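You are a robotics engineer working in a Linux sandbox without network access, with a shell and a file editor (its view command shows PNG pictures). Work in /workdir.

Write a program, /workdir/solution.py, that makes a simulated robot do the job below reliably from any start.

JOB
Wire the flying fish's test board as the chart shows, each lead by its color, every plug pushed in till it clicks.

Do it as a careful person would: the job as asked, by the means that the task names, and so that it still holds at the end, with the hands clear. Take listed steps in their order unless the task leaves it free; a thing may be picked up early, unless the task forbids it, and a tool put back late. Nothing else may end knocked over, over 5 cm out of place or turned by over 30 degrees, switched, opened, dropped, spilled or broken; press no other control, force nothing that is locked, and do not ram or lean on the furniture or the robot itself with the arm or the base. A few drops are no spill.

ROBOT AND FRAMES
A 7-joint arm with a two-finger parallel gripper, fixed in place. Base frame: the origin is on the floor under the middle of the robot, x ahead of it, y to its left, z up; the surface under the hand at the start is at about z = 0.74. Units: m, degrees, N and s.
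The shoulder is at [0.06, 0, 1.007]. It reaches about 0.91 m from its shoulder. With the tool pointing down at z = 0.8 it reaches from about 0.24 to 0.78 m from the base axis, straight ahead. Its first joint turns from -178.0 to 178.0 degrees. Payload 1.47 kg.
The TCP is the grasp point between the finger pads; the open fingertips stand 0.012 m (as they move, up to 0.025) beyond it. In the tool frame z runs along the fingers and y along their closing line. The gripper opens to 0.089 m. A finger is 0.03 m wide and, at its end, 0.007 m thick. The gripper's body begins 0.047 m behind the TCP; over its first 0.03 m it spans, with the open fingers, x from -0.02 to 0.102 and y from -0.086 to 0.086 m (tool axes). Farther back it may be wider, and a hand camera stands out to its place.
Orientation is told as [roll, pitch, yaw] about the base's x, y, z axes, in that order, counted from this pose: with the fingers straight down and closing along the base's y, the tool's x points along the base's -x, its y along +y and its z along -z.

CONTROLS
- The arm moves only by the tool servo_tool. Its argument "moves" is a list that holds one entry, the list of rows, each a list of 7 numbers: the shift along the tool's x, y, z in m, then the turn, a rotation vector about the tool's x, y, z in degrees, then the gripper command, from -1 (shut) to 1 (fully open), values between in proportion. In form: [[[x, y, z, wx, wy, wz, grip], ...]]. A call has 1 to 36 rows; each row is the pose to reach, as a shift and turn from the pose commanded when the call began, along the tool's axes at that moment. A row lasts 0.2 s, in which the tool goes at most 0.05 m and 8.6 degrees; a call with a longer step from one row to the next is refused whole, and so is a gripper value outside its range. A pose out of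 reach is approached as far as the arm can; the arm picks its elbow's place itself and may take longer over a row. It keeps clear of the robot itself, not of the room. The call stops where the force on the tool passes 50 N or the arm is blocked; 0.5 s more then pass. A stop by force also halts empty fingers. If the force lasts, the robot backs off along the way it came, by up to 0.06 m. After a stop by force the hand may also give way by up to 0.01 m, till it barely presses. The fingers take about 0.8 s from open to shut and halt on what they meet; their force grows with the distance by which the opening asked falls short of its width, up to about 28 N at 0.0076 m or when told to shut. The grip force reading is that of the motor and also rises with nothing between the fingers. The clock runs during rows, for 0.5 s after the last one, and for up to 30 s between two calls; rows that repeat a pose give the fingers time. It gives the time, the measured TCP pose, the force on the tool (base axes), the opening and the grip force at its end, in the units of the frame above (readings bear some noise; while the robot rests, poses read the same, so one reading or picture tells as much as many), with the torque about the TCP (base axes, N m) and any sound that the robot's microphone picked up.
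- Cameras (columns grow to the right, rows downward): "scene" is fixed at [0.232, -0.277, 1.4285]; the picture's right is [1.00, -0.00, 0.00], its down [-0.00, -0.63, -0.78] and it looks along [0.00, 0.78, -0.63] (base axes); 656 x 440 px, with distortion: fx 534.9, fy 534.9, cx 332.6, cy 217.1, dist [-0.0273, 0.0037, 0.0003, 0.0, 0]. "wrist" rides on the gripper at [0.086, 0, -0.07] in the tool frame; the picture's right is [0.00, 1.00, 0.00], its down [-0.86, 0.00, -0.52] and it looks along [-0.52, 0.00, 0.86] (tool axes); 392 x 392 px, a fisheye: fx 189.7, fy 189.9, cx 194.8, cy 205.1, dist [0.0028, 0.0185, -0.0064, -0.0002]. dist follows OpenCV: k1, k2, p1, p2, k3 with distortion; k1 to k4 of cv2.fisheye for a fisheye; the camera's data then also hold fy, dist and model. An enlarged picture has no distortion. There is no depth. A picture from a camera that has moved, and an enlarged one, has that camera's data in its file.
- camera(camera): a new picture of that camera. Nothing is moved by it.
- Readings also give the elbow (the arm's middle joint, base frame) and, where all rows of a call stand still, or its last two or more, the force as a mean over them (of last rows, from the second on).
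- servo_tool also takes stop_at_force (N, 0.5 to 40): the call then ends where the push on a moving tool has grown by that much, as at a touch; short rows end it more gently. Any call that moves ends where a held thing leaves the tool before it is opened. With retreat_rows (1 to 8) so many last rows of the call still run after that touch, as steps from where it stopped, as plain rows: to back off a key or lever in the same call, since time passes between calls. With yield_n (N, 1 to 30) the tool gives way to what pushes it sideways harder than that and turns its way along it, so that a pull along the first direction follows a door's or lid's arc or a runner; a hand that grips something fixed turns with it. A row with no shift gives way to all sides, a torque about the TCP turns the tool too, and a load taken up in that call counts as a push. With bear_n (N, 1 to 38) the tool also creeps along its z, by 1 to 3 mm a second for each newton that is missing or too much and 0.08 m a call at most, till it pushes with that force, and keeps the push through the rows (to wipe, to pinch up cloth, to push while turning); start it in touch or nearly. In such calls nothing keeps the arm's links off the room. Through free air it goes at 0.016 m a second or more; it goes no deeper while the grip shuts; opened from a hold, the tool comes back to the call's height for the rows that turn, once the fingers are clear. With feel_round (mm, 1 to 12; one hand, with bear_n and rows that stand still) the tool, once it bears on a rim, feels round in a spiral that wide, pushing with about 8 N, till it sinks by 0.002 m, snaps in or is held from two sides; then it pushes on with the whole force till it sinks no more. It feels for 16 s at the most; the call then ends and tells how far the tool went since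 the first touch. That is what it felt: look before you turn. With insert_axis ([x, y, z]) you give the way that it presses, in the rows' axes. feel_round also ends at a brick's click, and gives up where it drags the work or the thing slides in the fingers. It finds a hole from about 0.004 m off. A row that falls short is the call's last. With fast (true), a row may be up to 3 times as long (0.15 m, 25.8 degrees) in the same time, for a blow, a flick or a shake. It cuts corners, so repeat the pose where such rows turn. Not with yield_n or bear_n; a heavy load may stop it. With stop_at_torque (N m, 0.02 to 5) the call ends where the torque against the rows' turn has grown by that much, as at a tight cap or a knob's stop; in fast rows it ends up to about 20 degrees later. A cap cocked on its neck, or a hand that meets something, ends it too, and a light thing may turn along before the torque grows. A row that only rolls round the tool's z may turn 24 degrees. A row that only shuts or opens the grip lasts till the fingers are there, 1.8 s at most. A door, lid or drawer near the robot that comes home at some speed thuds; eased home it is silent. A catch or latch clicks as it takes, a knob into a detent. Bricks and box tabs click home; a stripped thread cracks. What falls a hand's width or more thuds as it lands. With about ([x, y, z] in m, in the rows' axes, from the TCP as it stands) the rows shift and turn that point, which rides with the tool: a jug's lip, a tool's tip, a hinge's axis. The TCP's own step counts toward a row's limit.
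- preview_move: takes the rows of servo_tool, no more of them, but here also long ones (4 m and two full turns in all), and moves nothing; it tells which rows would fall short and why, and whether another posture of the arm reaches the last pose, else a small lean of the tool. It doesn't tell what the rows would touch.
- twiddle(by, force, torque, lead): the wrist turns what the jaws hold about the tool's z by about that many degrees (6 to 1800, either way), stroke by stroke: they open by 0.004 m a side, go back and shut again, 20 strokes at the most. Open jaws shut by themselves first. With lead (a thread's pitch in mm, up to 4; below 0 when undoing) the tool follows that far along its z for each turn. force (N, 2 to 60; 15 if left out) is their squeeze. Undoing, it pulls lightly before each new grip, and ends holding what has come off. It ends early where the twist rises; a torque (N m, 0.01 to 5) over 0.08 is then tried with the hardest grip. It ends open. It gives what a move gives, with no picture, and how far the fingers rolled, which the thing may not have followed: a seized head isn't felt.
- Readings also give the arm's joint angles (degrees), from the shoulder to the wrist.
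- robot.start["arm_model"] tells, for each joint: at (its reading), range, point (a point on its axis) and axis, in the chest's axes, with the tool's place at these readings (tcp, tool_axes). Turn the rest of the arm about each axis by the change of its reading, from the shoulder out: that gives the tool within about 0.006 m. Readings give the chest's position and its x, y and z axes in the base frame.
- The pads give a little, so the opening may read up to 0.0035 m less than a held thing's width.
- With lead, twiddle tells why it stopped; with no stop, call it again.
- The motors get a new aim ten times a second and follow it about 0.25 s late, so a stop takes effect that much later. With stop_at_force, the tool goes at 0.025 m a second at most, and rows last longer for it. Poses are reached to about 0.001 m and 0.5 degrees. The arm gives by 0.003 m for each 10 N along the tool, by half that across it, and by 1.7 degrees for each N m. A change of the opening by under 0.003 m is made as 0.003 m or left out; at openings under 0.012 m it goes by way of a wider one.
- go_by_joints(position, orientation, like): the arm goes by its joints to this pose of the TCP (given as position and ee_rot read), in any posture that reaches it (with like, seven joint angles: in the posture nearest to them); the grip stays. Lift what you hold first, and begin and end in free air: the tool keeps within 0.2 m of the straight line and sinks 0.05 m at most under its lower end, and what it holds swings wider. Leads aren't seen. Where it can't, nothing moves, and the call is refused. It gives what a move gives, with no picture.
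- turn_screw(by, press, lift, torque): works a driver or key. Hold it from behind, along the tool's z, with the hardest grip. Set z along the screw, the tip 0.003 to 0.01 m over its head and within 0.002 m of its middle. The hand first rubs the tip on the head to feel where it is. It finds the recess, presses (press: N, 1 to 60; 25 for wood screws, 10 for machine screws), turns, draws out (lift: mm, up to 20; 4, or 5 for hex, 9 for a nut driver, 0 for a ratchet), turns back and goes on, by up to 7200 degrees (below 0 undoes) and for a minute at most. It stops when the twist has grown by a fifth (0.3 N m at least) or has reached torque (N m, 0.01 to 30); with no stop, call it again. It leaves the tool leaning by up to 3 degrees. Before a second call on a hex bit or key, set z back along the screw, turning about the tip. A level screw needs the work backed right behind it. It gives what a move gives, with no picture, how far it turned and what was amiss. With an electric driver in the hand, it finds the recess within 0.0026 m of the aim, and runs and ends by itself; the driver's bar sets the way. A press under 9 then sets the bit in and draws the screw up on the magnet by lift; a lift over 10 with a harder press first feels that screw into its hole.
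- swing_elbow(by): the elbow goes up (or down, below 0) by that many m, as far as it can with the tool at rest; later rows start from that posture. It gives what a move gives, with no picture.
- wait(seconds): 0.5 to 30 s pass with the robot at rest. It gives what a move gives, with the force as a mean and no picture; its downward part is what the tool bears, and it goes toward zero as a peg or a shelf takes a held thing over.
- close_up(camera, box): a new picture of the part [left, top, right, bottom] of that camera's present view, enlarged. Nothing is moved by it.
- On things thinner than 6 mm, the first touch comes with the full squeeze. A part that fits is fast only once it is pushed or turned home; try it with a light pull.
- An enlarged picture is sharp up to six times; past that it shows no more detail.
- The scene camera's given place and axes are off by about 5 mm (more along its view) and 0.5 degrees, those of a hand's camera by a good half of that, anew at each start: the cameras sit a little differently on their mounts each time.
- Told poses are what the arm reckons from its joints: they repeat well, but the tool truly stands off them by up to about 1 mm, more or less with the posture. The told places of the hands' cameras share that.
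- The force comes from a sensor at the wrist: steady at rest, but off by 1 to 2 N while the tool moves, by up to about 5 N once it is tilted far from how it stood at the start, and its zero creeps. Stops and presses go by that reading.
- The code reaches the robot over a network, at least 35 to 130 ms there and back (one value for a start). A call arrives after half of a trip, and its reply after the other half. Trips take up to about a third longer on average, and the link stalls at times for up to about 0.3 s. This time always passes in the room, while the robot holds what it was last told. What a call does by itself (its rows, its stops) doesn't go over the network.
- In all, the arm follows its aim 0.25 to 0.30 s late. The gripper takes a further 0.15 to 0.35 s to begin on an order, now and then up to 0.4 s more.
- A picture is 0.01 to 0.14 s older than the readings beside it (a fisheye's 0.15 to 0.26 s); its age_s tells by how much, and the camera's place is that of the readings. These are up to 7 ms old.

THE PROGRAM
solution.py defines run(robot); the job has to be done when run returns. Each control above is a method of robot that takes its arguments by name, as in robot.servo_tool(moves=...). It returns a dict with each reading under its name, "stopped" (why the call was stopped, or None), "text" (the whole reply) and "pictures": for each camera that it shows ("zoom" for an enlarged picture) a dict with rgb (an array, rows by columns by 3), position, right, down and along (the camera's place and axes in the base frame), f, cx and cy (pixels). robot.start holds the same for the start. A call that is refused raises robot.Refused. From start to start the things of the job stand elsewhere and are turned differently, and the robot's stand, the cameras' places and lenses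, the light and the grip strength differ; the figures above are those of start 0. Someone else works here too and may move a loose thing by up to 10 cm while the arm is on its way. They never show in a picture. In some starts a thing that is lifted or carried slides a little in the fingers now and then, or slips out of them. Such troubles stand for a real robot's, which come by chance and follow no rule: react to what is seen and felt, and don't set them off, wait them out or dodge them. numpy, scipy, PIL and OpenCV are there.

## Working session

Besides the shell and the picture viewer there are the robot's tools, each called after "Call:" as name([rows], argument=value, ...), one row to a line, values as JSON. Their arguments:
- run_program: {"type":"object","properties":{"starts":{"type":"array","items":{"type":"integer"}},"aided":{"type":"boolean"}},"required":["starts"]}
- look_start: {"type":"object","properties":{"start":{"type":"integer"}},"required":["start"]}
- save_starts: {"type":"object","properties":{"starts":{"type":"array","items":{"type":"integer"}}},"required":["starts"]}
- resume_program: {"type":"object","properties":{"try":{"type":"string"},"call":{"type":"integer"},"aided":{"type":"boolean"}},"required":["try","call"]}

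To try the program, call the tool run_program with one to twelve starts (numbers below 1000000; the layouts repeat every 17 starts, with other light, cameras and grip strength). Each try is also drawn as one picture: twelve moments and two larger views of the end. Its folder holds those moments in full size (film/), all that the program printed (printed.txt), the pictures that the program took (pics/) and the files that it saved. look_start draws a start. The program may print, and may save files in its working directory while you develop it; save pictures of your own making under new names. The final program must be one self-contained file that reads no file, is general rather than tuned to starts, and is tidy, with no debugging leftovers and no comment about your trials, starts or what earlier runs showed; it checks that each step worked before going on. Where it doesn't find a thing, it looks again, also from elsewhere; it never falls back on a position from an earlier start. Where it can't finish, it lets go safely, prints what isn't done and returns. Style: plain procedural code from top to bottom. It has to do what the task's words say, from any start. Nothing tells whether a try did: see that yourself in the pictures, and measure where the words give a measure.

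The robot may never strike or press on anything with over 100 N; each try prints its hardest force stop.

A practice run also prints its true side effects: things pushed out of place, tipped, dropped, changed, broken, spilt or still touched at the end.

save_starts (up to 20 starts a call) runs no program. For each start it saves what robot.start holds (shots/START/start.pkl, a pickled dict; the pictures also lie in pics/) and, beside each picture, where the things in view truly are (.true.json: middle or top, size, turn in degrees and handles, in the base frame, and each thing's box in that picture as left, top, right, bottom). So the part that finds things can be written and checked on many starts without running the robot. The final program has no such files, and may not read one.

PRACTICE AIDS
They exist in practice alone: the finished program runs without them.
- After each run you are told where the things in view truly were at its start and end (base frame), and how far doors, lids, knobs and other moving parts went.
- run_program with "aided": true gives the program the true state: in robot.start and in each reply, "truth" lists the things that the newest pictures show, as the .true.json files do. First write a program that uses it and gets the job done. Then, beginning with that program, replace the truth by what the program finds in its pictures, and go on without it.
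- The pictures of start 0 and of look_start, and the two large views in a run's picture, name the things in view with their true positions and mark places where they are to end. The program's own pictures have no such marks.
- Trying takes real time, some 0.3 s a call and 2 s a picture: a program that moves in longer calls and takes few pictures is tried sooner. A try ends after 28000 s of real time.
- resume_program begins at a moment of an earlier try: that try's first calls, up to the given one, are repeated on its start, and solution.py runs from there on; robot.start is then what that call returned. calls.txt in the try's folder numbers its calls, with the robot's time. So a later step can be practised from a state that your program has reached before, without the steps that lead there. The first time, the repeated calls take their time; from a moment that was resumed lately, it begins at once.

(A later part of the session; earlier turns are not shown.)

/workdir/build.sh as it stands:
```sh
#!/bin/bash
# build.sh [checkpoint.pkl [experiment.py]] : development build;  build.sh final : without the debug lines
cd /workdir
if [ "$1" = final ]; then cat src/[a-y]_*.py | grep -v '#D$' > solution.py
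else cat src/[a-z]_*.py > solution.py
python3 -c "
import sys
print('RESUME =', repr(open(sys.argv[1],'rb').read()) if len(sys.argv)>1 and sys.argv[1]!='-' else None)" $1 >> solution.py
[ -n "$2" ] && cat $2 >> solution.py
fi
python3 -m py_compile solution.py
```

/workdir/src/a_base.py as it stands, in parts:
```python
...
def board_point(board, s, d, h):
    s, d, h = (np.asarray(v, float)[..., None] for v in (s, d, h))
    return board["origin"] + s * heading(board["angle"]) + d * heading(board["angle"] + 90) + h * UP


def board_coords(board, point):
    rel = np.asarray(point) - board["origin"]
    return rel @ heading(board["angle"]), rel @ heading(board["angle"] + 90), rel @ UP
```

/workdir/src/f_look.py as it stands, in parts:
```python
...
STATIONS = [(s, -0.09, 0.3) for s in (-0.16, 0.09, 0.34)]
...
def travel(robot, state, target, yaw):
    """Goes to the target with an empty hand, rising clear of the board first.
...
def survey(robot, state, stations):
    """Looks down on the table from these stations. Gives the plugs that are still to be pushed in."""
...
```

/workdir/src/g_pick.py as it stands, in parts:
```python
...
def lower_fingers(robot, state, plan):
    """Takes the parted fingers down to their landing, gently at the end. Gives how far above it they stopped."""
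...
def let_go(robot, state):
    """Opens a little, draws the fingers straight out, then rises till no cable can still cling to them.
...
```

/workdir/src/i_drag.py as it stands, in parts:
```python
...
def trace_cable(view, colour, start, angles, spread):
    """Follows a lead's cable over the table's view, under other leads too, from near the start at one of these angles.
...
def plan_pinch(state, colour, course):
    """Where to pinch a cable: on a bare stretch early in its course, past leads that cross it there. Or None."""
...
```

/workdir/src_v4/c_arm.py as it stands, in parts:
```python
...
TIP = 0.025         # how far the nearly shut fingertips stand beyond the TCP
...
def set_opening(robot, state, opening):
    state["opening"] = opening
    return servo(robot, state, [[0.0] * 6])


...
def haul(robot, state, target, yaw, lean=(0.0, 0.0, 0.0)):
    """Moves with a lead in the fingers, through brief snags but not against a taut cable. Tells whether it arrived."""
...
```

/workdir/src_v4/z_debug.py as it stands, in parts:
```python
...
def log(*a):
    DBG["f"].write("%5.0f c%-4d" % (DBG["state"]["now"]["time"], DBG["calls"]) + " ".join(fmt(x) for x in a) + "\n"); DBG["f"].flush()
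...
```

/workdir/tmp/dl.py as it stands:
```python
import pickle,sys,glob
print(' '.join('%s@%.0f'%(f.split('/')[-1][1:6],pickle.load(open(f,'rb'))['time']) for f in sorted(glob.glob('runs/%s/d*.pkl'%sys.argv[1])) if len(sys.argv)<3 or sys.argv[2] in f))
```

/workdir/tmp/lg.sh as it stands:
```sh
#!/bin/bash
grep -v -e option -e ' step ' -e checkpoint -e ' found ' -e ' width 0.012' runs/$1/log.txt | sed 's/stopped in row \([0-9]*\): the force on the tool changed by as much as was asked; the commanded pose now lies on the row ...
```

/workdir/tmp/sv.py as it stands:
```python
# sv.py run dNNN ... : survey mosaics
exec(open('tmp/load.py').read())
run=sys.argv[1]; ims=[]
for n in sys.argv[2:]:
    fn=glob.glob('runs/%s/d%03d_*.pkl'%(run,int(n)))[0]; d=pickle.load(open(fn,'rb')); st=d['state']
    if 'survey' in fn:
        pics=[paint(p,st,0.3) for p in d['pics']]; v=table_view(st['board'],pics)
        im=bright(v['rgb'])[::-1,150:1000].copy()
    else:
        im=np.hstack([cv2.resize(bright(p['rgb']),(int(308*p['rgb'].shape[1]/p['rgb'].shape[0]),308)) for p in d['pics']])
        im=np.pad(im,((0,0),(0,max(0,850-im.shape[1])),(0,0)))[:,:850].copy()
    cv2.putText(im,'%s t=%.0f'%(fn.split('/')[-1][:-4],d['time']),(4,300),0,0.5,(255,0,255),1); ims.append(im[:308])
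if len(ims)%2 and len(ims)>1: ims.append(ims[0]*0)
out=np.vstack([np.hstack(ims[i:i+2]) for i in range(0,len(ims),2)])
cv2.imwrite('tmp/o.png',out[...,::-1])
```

View /workdir/tmp/o.png

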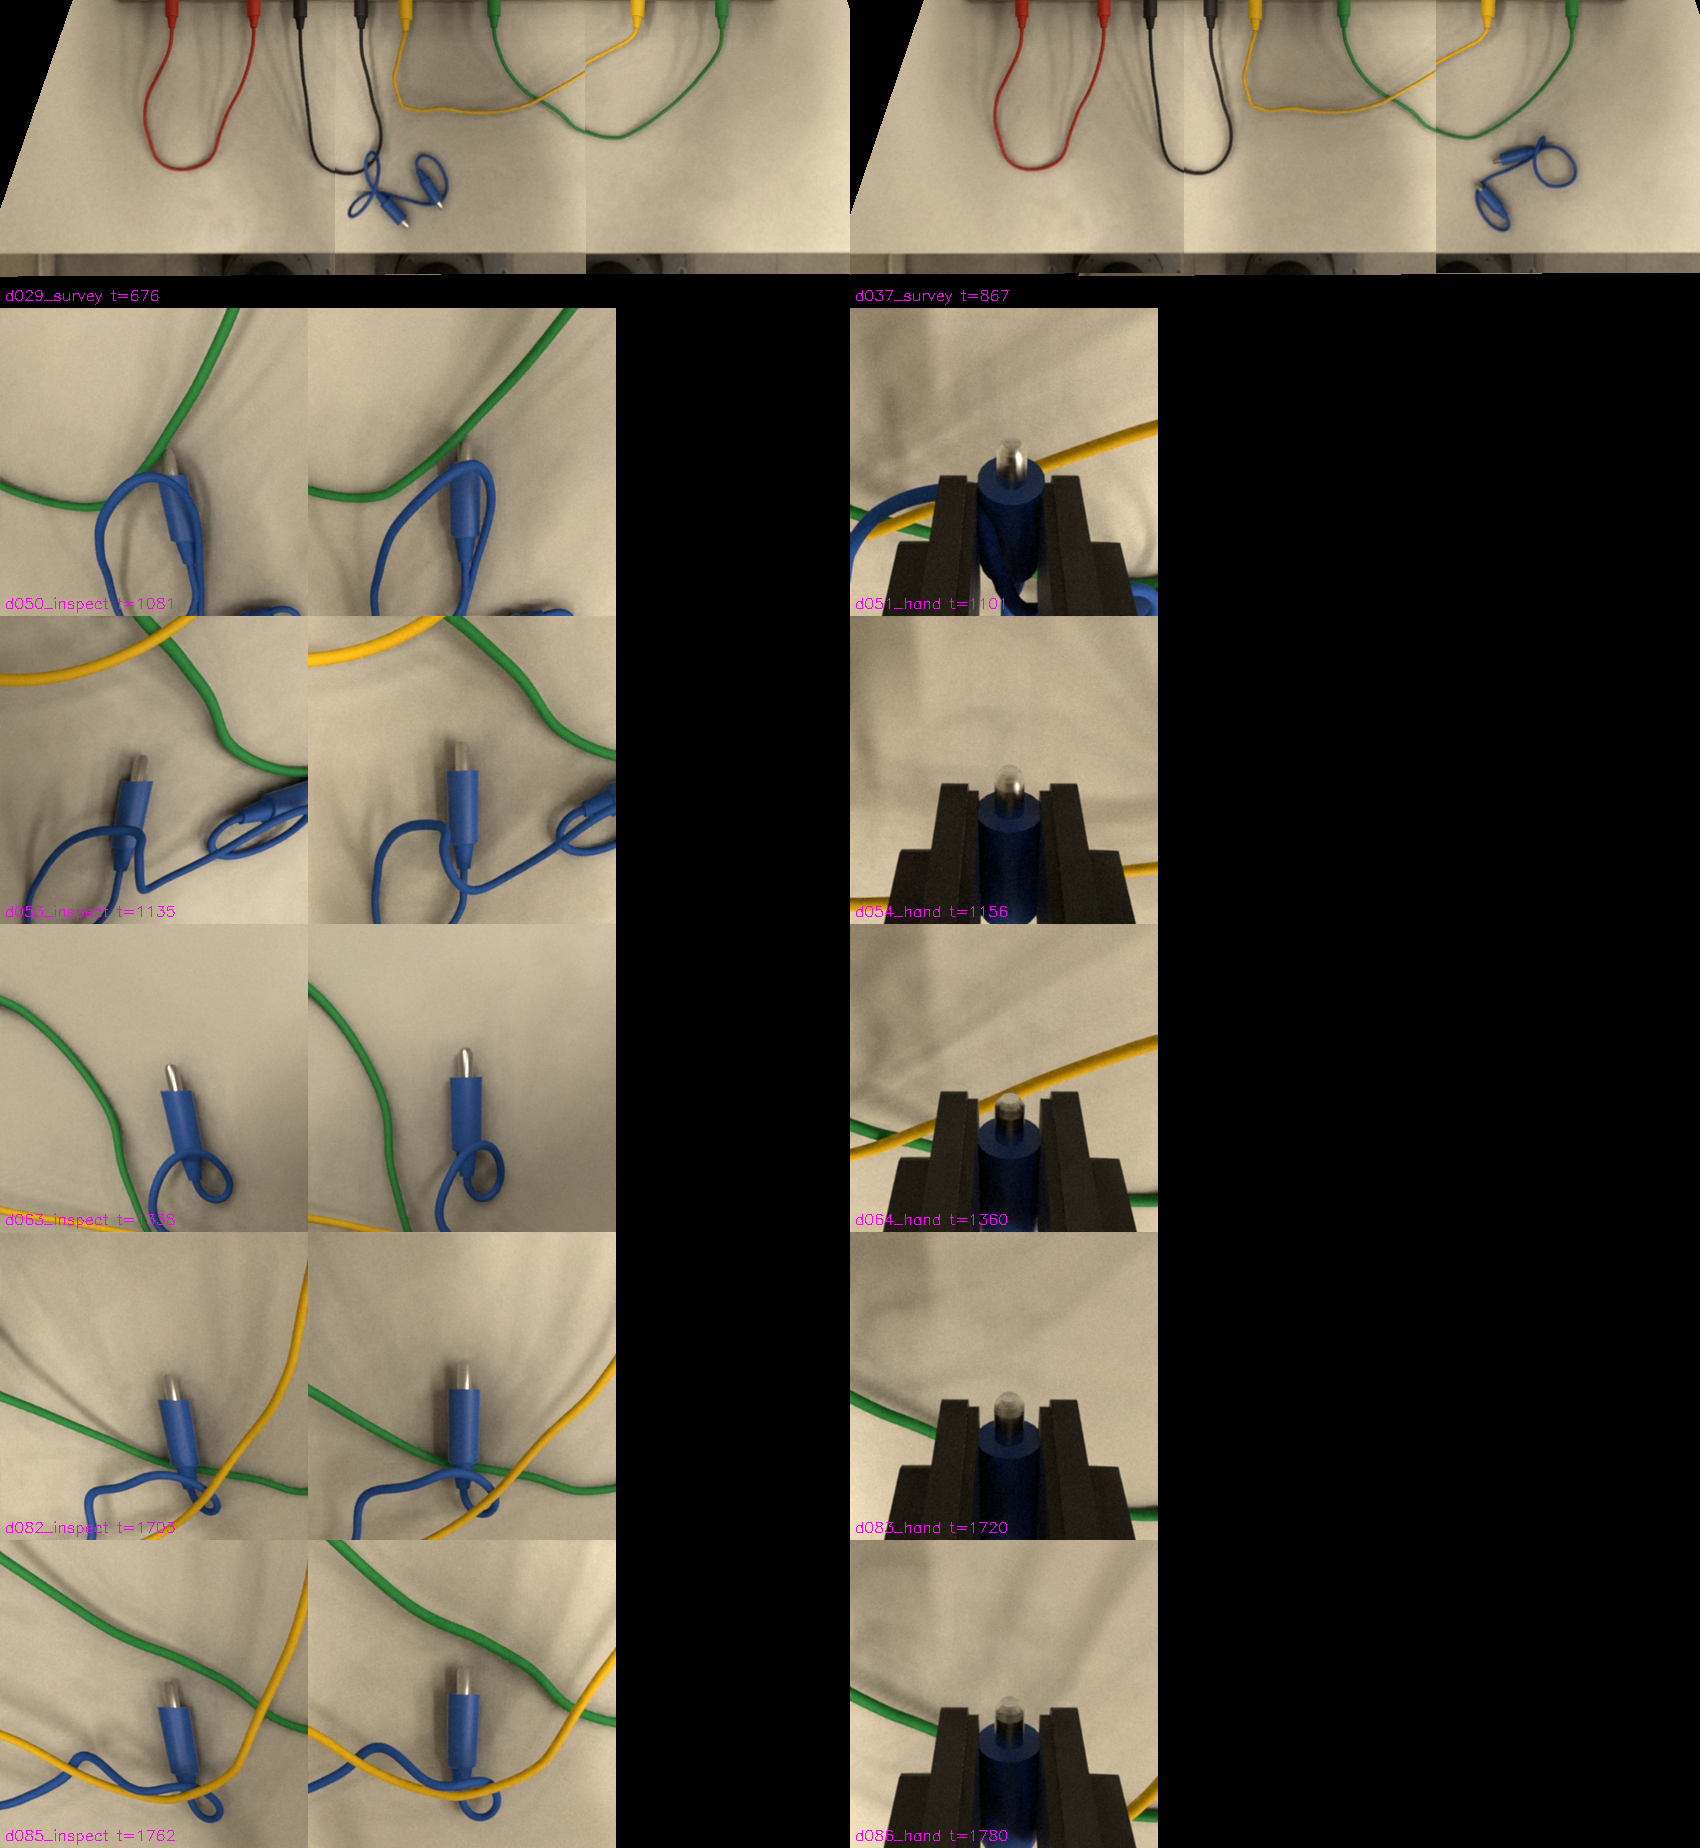

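```bash
cd /workdir && ls runs/024_start38/cp*.pkl | sed 's/.*cp//; s/.pkl//' | sort -n | tr '\n' ' '; cat > tmp/x3.py <<'E'

# development only: lift the blue lead high by a pinch, lay it down again, and look
def wire_board(robot, state):
    board = state["board"]
    for height, far in ((0.12, 0.12), (0.36, 0.28)):
        loose = survey(robot, state, STATIONS)
        plug = min(loose, key=lambda p: board_coords(board, p["nose"])[0] * (1 if height < 0.2 else -1))
        backward = np.degrees(np.arctan2(-plug["axis"][1], -plug["axis"][0]))
        course = trace_cable(state["view"], plug["colour"], plug["nose"] - 0.03 * plug["axis"], [backward], 0.003)
        plan = plan_pinch(state, "blue", course)
        log("plan", plan)
        landing = plan["landing"]
        travel(robot, state, landing, plan["yaw"])
        lower_fingers(robot, state, plan); log("pinch", set_opening(robot, state, 0.0)["grip_width"])
        s, d, _ = board_coords(board, landing)
        haul(robot, state, board_point(board, s, -0.17, height), plan["yaw"])
        robot.wait(seconds=2)
        robot.close_up(camera="scene", box=[150, 0, 656, 380])
        haul(robot, state, board_point(board, s + (far if s < 0.1 else -far), -0.18, TIP + 0.006), plan["yaw"])
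        let_go(robot, state)
    survey(robot, state, STATIONS)
E
./build.sh runs/024_start38/cp399.pkl tmp/x3.py
```

```text
28 68 106 139 177 216 257 286 319 359 399 422 440 464 487 504 514 524 542 566 590 615 641 664 705 723 751 777 787 813 851 881 899 925 955 981 998 1015 1032 1055 1097 1104 
```

Call:
resume_program(try="024_start38", call=399, aided=true)

```text
start 38: the program ran to its end; ended at 800 s after 59 calls; force stops 0; side effects: none; picture: runs/025_start38/film.png
truly, at the start (base frame, m): red lead middle [0.221, 0.491, 0.743]; red plug middle [0.306, 0.422, 0.746], turned -103.0 degrees; red plug middle [0.318, 0.474, 0.746], turned -103.0 degrees; black lead middle [0.341, 0.445, 0.743]; black plug middle [0.25, 0.503, 0.746], turned 39.0 degrees; black plug middle [0.292, 0.537, 0.746], turned 39.0 degrees; yellow lead middle [0.643, 0.238, 0.743]; yellow plug middle [0.543, 0.274, 0.746], turned 55.0 degrees; yellow plug middle [0.574, 0.319, 0.746], turned 55.0 degrees; blue lead middle [0.366, 0.38, 0.753]; blue plug middle [0.348, 0.351, 0.746], turned -167.0 degrees; blue plug middle [0.4, 0.364, 0.746], turned -167.0 degrees; green lead middle [0.612, 0.312, 0.743]; green plug middle [0.657, 0.222, 0.746], turned -147.0 degrees; green plug middle [0.703, 0.251, 0.746], turned -147.0 degrees
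truly, at the end (base frame, m): red lead middle [0.277, 0.564, 0.757]; red plug middle [0.386, 0.592, 0.774], turned -45.0 degrees; red plug middle [0.333, 0.644, 0.774], turned -45.0 degrees; black lead middle [0.396, 0.448, 0.758]; black plug middle [0.415, 0.561, 0.774], turned -42.0 degrees; black plug middle [0.471, 0.505, 0.775], turned -42.0 degrees; yellow lead middle [0.515, 0.36, 0.768]; yellow plug middle [0.497, 0.476, 0.774], turned -45.0 degrees; yellow plug middle [0.665, 0.313, 0.774], turned -47.0 degrees; blue lead middle [0.4, 0.375, 0.756]; blue plug middle [0.368, 0.357, 0.747], turned 152.0 degrees; blue plug middle [0.407, 0.342, 0.746], turned 128.0 degrees; green lead middle [0.579, 0.282, 0.756]; green plug middle [0.719, 0.259, 0.774], turned -45.0 degrees; green plug middle [0.556, 0.422, 0.774], turned -45.0 degrees
Not done: no plug in RECEIVER 2, TAIL.
failed attempts 0 drags 2
```

```bash
cd /workdir && bash tmp/lg.sh 025_start38 200; ls runs/025_start38/pics | tr '\n' ' '; python3 tmp/dl.py 025_start38; python3 tmp/sv.py 025_start38 1 2 3; python3 - <<'E'
import cv2,glob,numpy as np,json
a=cv2.imread('/workdir/tmp/o.png')
fs=[f for f in sorted(glob.glob('/workdir/runs/025_start38/pics/*zoom*.png')) if abs(json.load(open(f[:-4]+'.json'))['position'][2]-1.43)<0.1]
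print(fs)
ims=[cv2.imread(f) for f in fs][:2]
ims=[cv2.resize(i,(850,int(850*i.shape[0]/i.shape[1]))) for i in ims]
cv2.imwrite('/workdir/tmp/o.png',np.vstack([a,np.hstack(ims)]))
E
```

```text
c406 socket RECEIVER 1 True -0.0033 0.2581 1.
c406 plan {yaw:-179.2, lean:[0 0 0], opening:0.0180, landing:[0.3668 0.4027 0.765], flat:True, length:0.0560, along:[-1. -0.0144 0], cost:2.0}
c411 down [-0.0001 0.0013 0.0011] True [-0.3 -0.1 0.4] -0.0001
c412 pinch 0.0029
c413 haul stopped TOUCH8 [2.7 3.3 -1.400] 0.0029 [0.0044 0.0038 -0.0339]
c414 haul stopped TOUCH2 [3.1 3.8 -1.800] 0.0029 [0.0052 0.0050 -0.0263]
c415 haul stopped TOUCH2 [3.7 4.5 -2.7] 0.0029 [0.0066 0.0063 -0.0189]
c416 haul stopped TOUCH2 [3.7 4.7 -3.1] 0.0029 [0.0072 0.0079 -0.0137]
c417 haul stopped TOUCH2 [4.2 5.3 -3.8] 0.0029 [0.0080 0.0082 -0.0115]
c420 haul stopped TOUCH5 [2.6 5.6 -1.600] 0.0029 [-0.0536 0.0816 0.0591]
c421 haul stopped TOUCH3 [2.1 5.3 -1.200] 0.0029 [-0.0465 0.0766 0.0545]
c422 haul stopped TOUCH3 [1.500 5.4 -1.] 0.0029 [-0.0400 0.0724 0.0490]
c423 haul stopped TOUCH2 [1.300 5.3 -0.700] 0.0029 [-0.0345 0.0696 0.0466]
c424 haul stopped TOUCH3 [0.800 4.7 -0.5] 0.0029 [-0.0297 0.0677 0.0430]
c425 haul stopped TOUCH2 [0.6 5.4 -0.6] 0.0029 [-0.0278 0.0666 0.0415]
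c427 SHORT [-0.0012 -0.0041 -0.0010] -0.700 [21.1 13.4 25.5 121.3 -6.4 43.6 47.2]
c435 socket RECEIVER 1 True -0.0031 0.2624 1.
c435 plan {yaw:-113.5, lean:[0 0 0], opening:0.0120, landing:[0.4333 0.3462 0.765], flat:True, length:0.0360, along:[-0.3990 -0.917 0], cost:1.685}
c440 down [0.0004 0.0002 0.0052] True [0 -0.5 1.500] -0.0003
c441 pinch 0
c457 socket RECEIVER 1 True -0.0035 0.2588 1.
448_wrist.json 448_wrist.png 450_zoom.json 450_zoom.png 452_zoom.json 452_zoom.png 454_zoom.json 454_zoom.png 467_zoom.json 467_zoom.png 480_zoom.json 480_zoom.png 482_zoom.json 482_zoom.png 484_zoom.json 484_zoom.png 495_zoom.json 495_zoom.png 504_zoom.json 504_zoom.png 506_zoom.json 506_zoom.png 508_zoom.json 508_zoom.png 001_s@676 002_s@728 003_s@795
['/workdir/runs/025_start38/pics/467_zoom.png', '/workdir/runs/025_start38/pics/495_zoom.png']
```

View /workdir/tmp/o.png

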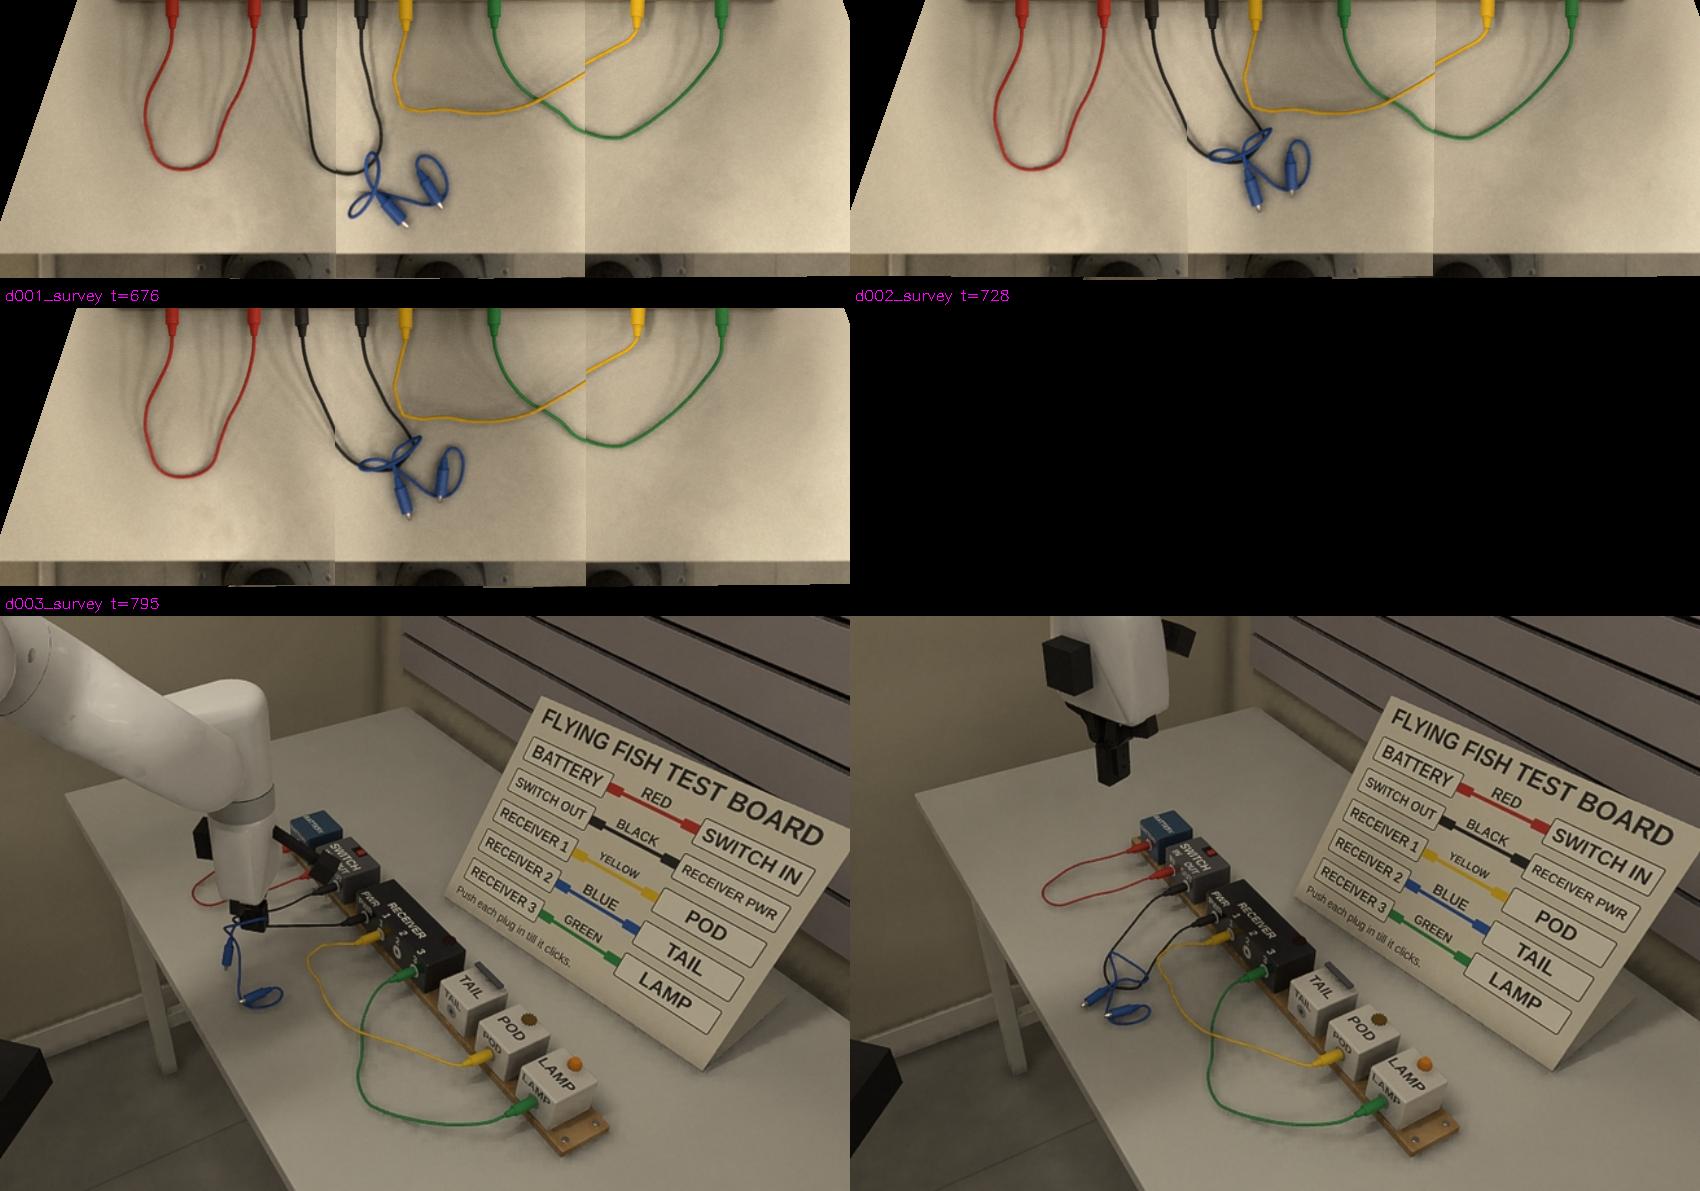

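```bash
cd /workdir && sed -i 's/((0.12, 0.12), (0.36, 0.28))/((0.38, 0.22), (0.38, 0.22))/; s/\* (1 if height < 0.2 else -1))/)/' tmp/x3.py && ./build.sh runs/024_start38/cp487.pkl tmp/x3.py
```

```text
(no output)
```

Call:
resume_program(try="024_start38", call=487, aided=true)

```text
start 38: the program ran to its end; ended at 1010 s after 52 calls; force stops 0; side effects: tb blue lead is still touched; picture: runs/026_start38/film.png
truly, at the start (base frame, m): red lead middle [0.221, 0.491, 0.743]; red plug middle [0.306, 0.422, 0.746], turned -103.0 degrees; red plug middle [0.318, 0.474, 0.746], turned -103.0 degrees; black lead middle [0.341, 0.445, 0.743]; black plug middle [0.25, 0.503, 0.746], turned 39.0 degrees; black plug middle [0.292, 0.537, 0.746], turned 39.0 degrees; yellow lead middle [0.643, 0.238, 0.743]; yellow plug middle [0.543, 0.274, 0.746], turned 55.0 degrees; yellow plug middle [0.574, 0.319, 0.746], turned 55.0 degrees; blue lead middle [0.366, 0.38, 0.753]; blue plug middle [0.348, 0.351, 0.746], turned -167.0 degrees; blue plug middle [0.4, 0.364, 0.746], turned -167.0 degrees; green lead middle [0.612, 0.312, 0.743]; green plug middle [0.657, 0.222, 0.746], turned -147.0 degrees; green plug middle [0.703, 0.251, 0.746], turned -147.0 degrees
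truly, at the end (base frame, m): red lead middle [0.277, 0.564, 0.757]; red plug middle [0.386, 0.592, 0.774], turned -45.0 degrees; red plug middle [0.333, 0.644, 0.774], turned -45.0 degrees; black lead middle [0.379, 0.458, 0.756]; black plug middle [0.415, 0.562, 0.774], turned -45.0 degrees; black plug middle [0.471, 0.506, 0.774], turned -45.0 degrees; yellow lead middle [0.515, 0.36, 0.768]; yellow plug middle [0.497, 0.476, 0.774], turned -45.0 degrees; yellow plug middle [0.665, 0.313, 0.774], turned -47.0 degrees; blue lead middle [0.383, 0.336, 0.995]; blue plug middle [0.375, 0.324, 0.9], turned -118.0 degrees; blue plug middle [0.397, 0.329, 0.919], turned -106.0 degrees; green lead middle [0.58, 0.281, 0.756]; green plug middle [0.719, 0.259, 0.774], turned -45.0 degrees; green plug middle [0.556, 0.422, 0.774], turned -45.0 degrees
Not done: no plug in RECEIVER 2, TAIL.
failed attempts 0 drags 6
```

```bash
cd /workdir && bash tmp/lg.sh 026_start38 200; python3 tmp/sv.py 026_start38 1 2; python3 - <<'E'
import cv2,glob,numpy as np,json
a=cv2.imread('/workdir/tmp/o.png')
fs=[f for f in sorted(glob.glob('/workdir/runs/026_start38/pics/*zoom*.png')) if abs(json.load(open(f[:-4]+'.json'))['position'][2]-1.43)<0.1]
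ims=[cv2.imread(f) for f in fs][:2]
ims=[cv2.resize(i,(850,int(850*i.shape[0]/i.shape[1]))) for i in ims]
cv2.imwrite('/workdir/tmp/o.png',np.vstack([a,np.hstack(ims)]))
E
```

```text
c494 socket RECEIVER 1 True -0.0036 0.2664 1.
c494 plan {yaw:-81.1, lean:[0 0 0], opening:0.0180, landing:[0.6140 0.1645 0.765], flat:True, length:0.1760, along:[0.1553 -0.988 0], cost:1.415}
c499 down [-0 0 0.0011] True [-0.4 -0.6 1.] -0.0001
c500 pinch 0.0021
c516 socket RECEIVER 1 True -0.0035 0.2599 1.
c516 plan {yaw:-177.7, lean:[0 0 0], opening:0.0180, landing:[0.4919 0.3074 0.765], flat:True, length:0.0680, along:[0.999 0.0403 0], cost:0.1893}
c522 pinch 0.0021
c538 socket RECEIVER 1 True -0.0034 0.2608 1.
```

View /workdir/tmp/o.png

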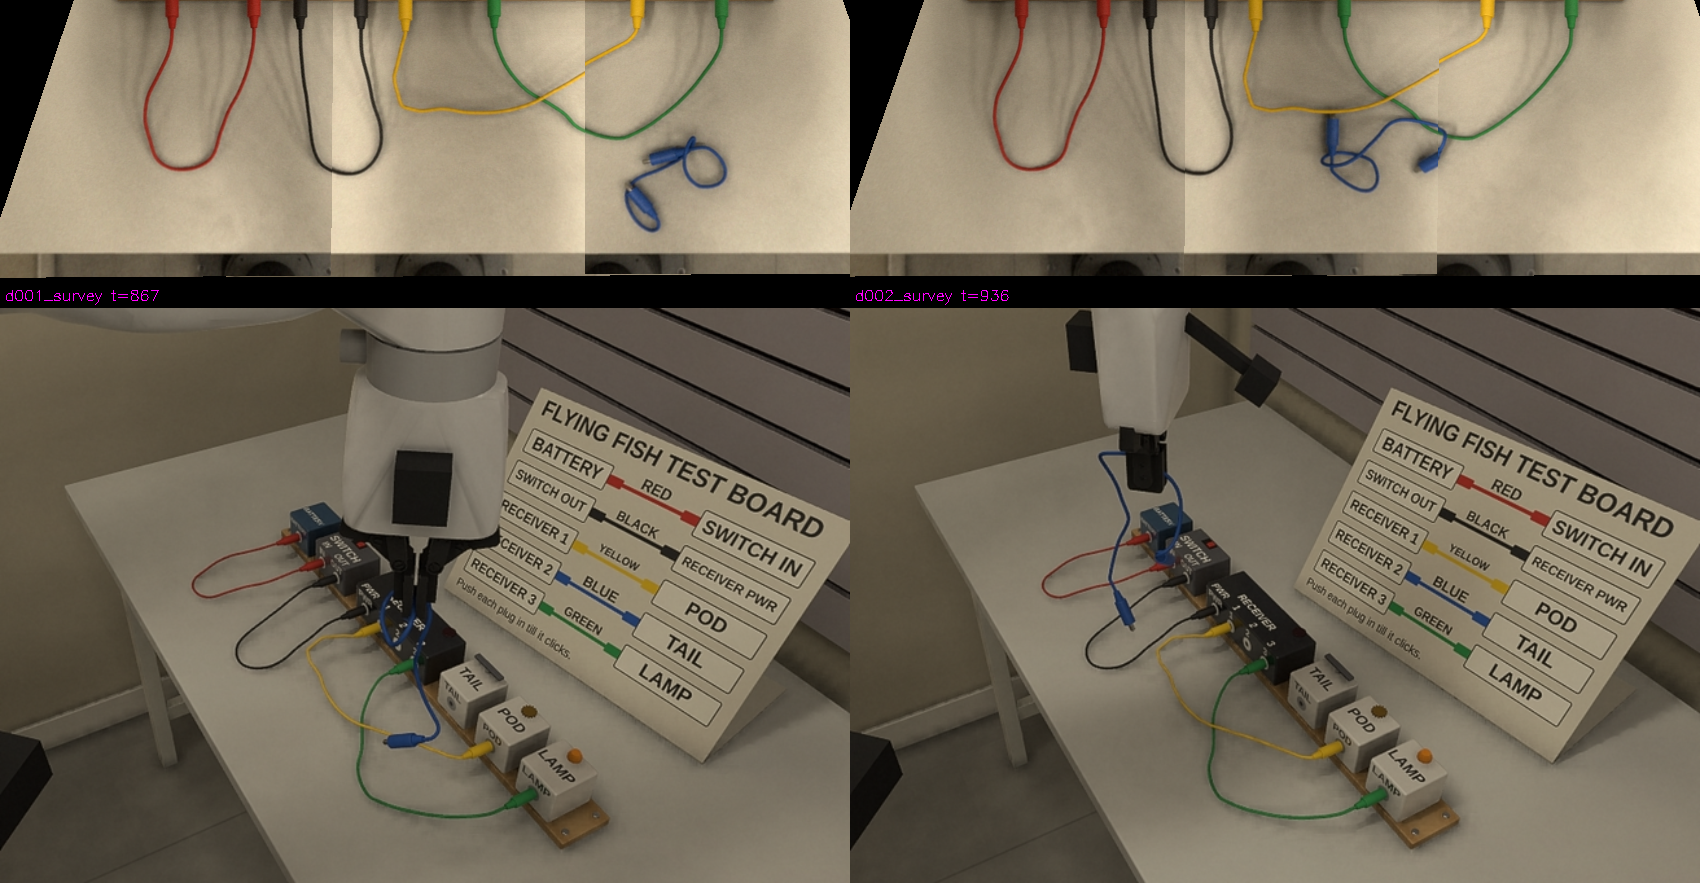

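```bash
cd /workdir && ls runs/026_start38/film; python3 tmp/sv.py 026_start38 3; python3 - <<'E'
import cv2,glob,numpy as np,json
a=cv2.imread('/workdir/tmp/o.png') 
fs=sorted(glob.glob('/workdir/runs/026_start38/film/*.png'))
print([cv2.imread(f).shape for f in fs][-4:])
E
python3 - <<'E'
import cv2,glob,numpy as np
fs=sorted(glob.glob('/workdir/runs/026_start38/pics/*zoom*.png'))[-3:]
ims=[cv2.resize(cv2.imread(f),(500,500)) for f in fs]
f=cv2.imread('/workdir/runs/026_start38/film.png'); f=cv2.resize(f,(1500,int(1500*f.shape[0]/f.shape[1])))
cv2.imwrite('/workdir/tmp/o.png',np.vstack([np.hstack(ims),f]))
E
```

```text
00_666s.png
01_701s.png
02_701s.png
03_738s.png
04_779s.png
05_821s.png
06_821s.png
07_865s.png
08_916s.png
09_966s.png
10_966s.png
11_1010s.png
[(400, 640, 3), (400, 640, 3), (400, 640, 3), (400, 640, 3)]
```

View /workdir/tmp/o.png

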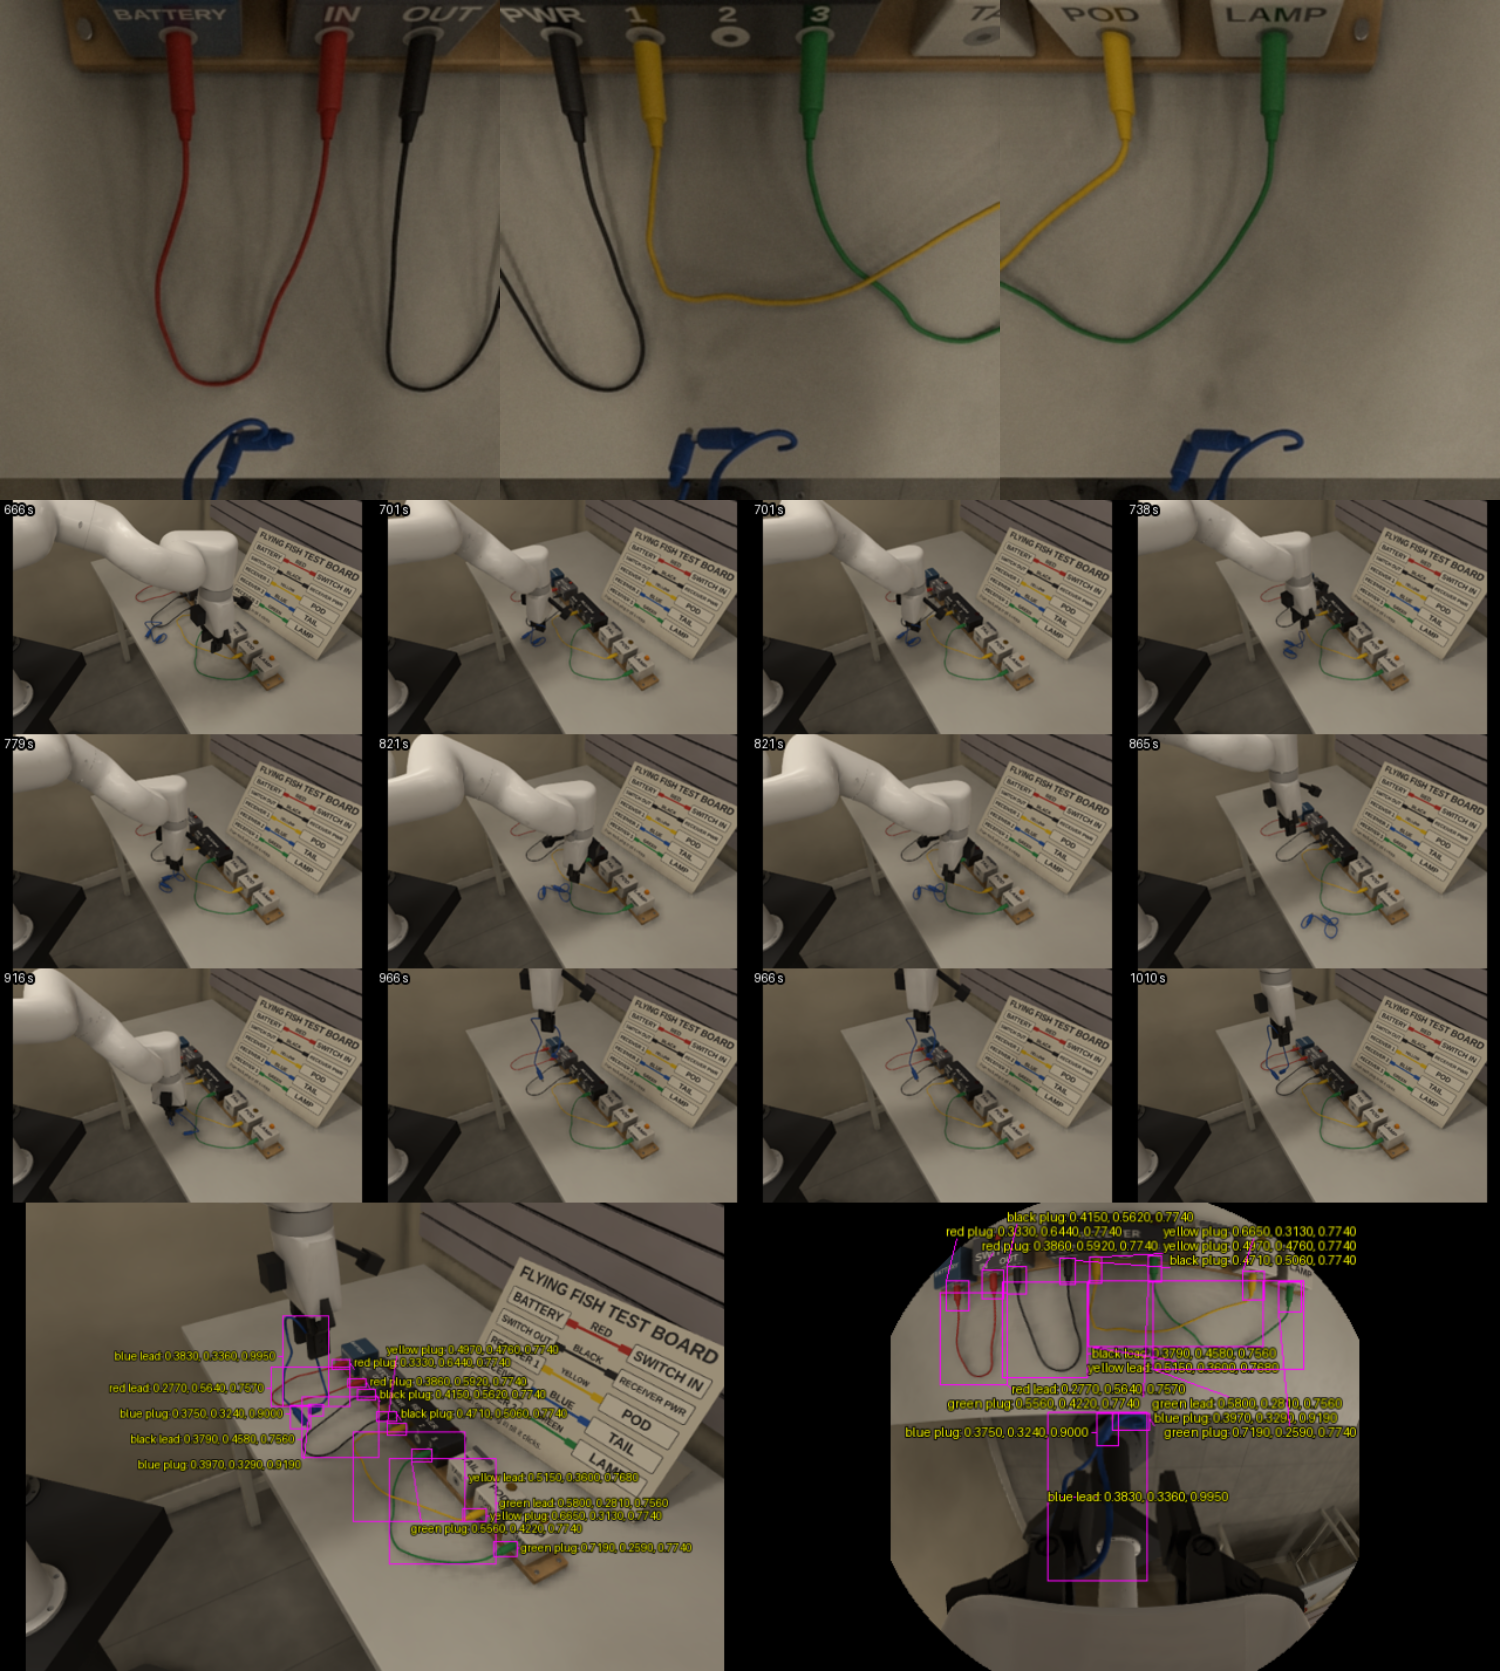

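```bash
cd /workdir && ls runs/026_start38/cp*; tail -3 runs/026_start38/calls.txt; ./build.sh $(ls runs/026_start38/cp*.pkl | tail -1)
```

```text
runs/026_start38/cp539.pkl
537 1004.9 s servo_tool
538 1005.0 s close_up
539 1009.5 s servo_tool
```

Call:
resume_program(try="026_start38", call=539, aided=true)

```text
start 38: the program ran to its end; ended at 1346 s after 184 calls; force stops 0; side effects: none; picture: runs/027_start38/film.png
truly, at the start (base frame, m): red lead middle [0.221, 0.491, 0.743]; red plug middle [0.306, 0.422, 0.746], turned -103.0 degrees; red plug middle [0.318, 0.474, 0.746], turned -103.0 degrees; black lead middle [0.341, 0.445, 0.743]; black plug middle [0.25, 0.503, 0.746], turned 39.0 degrees; black plug middle [0.292, 0.537, 0.746], turned 39.0 degrees; yellow lead middle [0.643, 0.238, 0.743]; yellow plug middle [0.543, 0.274, 0.746], turned 55.0 degrees; yellow plug middle [0.574, 0.319, 0.746], turned 55.0 degrees; blue lead middle [0.366, 0.38, 0.753]; blue plug middle [0.348, 0.351, 0.746], turned -167.0 degrees; blue plug middle [0.4, 0.364, 0.746], turned -167.0 degrees; green lead middle [0.612, 0.312, 0.743]; green plug middle [0.657, 0.222, 0.746], turned -147.0 degrees; green plug middle [0.703, 0.251, 0.746], turned -147.0 degrees
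truly, at the end (base frame, m): red lead middle [0.277, 0.564, 0.757]; red plug middle [0.386, 0.592, 0.774], turned -45.0 degrees; red plug middle [0.333, 0.644, 0.774], turned -45.0 degrees; black lead middle [0.366, 0.474, 0.753]; black plug middle [0.414, 0.562, 0.773], turned -46.0 degrees; black plug middle [0.471, 0.506, 0.774], turned -46.0 degrees; yellow lead middle [0.516, 0.361, 0.765]; yellow plug middle [0.497, 0.476, 0.774], turned -45.0 degrees; yellow plug middle [0.665, 0.313, 0.774], turned -47.0 degrees; blue lead middle [0.5, 0.365, 0.776]; blue plug middle [0.527, 0.449, 0.774], turned 134.0 degrees; blue plug middle [0.612, 0.365, 0.773], turned -29.0 degrees; green lead middle [0.58, 0.281, 0.755]; green plug middle [0.718, 0.259, 0.774], turned -45.0 degrees; green plug middle [0.556, 0.422, 0.774], turned -44.0 degrees
All ten plugs are in.
failed attempts 0 drags 9
```

```bash
cd /workdir && bash tmp/lg.sh 027_start38 135 | grep -v -e ' swung ' -e 'RECEIVER 1 True' | sed 's/ err \[.*//; s/lean:\[0 0 0\], //; s/flat:True, //'; python3 tmp/dl.py 027_start38; python3 tmp/sv.py 027_start38 $(python3 tmp/dl.py 027_start38 survey | tr ' ' '\n' | cut -c1-3 | head -6)
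```

```text
c543 HEARD thud
c546 TAKE blue TAIL 15.3
c551 not seen
c557 TAKE blue RECEIVER 2 35.0
c561 not seen
c568 TAKE blue RECEIVER 2 35.0
c572 not seen
c578 EDGE blue 39
c578 drag blue [-0.0199 -0.2259] to [0.2 -0.1500] {opening:0.0180, length:0.0320, cost:0.5654} 39
c582 down [0.0007 0.0006 0.0110] True [0.5 -0.800 0.3] -0.0001
c591 TAKE blue RECEIVER 2 35.0
c595 fit blue [0.0223 -0.2197 0.0068] [0.765 -0.6444 -0.0030] [0.4173 0.2342]
c595 plan {risk:21.6, yaw:-220.1, opening:0.0220, off:[-0.0160 0 -0]}
c600 down [0.0007 0.0004 0.0010] True [0.4 -1.200 0.700] 0.0001
c603 slid [0.0003 -0.0002 0.0001] False [0.4 -0.900 0.4]
c604 width 0.0133 [0.2 -1. 0.4]
c607 in hand [20.3 0.5998 20.4] tip 0.2125 edges 0.5741 gap 0.3455
c623 CLICK RECEIVER 2 [0.4285 -1.775 -0.0951]
c633 TAKE blue TAIL 35.0
c637 fit blue [0.0791 -0.2167 0.0122] [-0.959 0.1973 0.2056] [0.4210 0.2616]
c637 plan {risk:26.8, yaw:-11.6, lean:[0 11.9 0], opening:0.0195, off:[-0 -0.0012 0]}
c637 drag blue [0.0616 -0.1925] to [-0.0400 -0.0800] {opening:0.0180, length:0.1160, cost:0.4831} 76
c643 pinched 0.0029
c656 TAKE blue TAIL 35.0
c660 fit blue [0.0168 -0.0975 0.0058] [0.774 0.6330 -0.0200] [0.4332 0.2467]
c660 plan {risk:62.5, yaw:-140.7, opening:0.0250, off:[-0 0.0015 -0]}
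c660 drag blue [-0.0198 -0.1305] to [-0.1 -0.0900] {opening:0.0180, length:0.0520, cost:0.0985} 67
c665 down [-0.0002 -0.0003 0.0010] True [0 -1. 0.800] -0.0003
c666 pinched 0.0021
c679 socket SWITCH OUT True -0.0005 0.3818 0.4045
c679 TAKE blue TAIL 32.7
c683 fit blue [-0.0889 -0.0847 0.0093] [0.2401 -0.862 -0.4463] [0.4636 0.2559]
c683 plan {risk:10.4, yaw:-254.4, lean:[0 -26.5 0], opening:0.0195, flat:False, off:[-0 -0.0013 -0]}
c690 width 0.0133 [-0.1 -1. 0.4]
c694 in hand [22.8 0.975 17.8] tip 1.431 edges 0.5363 gap 0.0057
c712 CLICK TAIL [0.728 -0.3318 0.0961]
001_s@1017 002_i@1027 003_s@1036 004_i@1044 005_s@1054 006_i@1062 007_s@1072 008_s@1100 009_i@1108 010_h@1138 011_s@1173 012_i@1181 013_s@1224 014_i@1230 015_s@1269 016_i@1277 017_h@1304 018_s@1341
```

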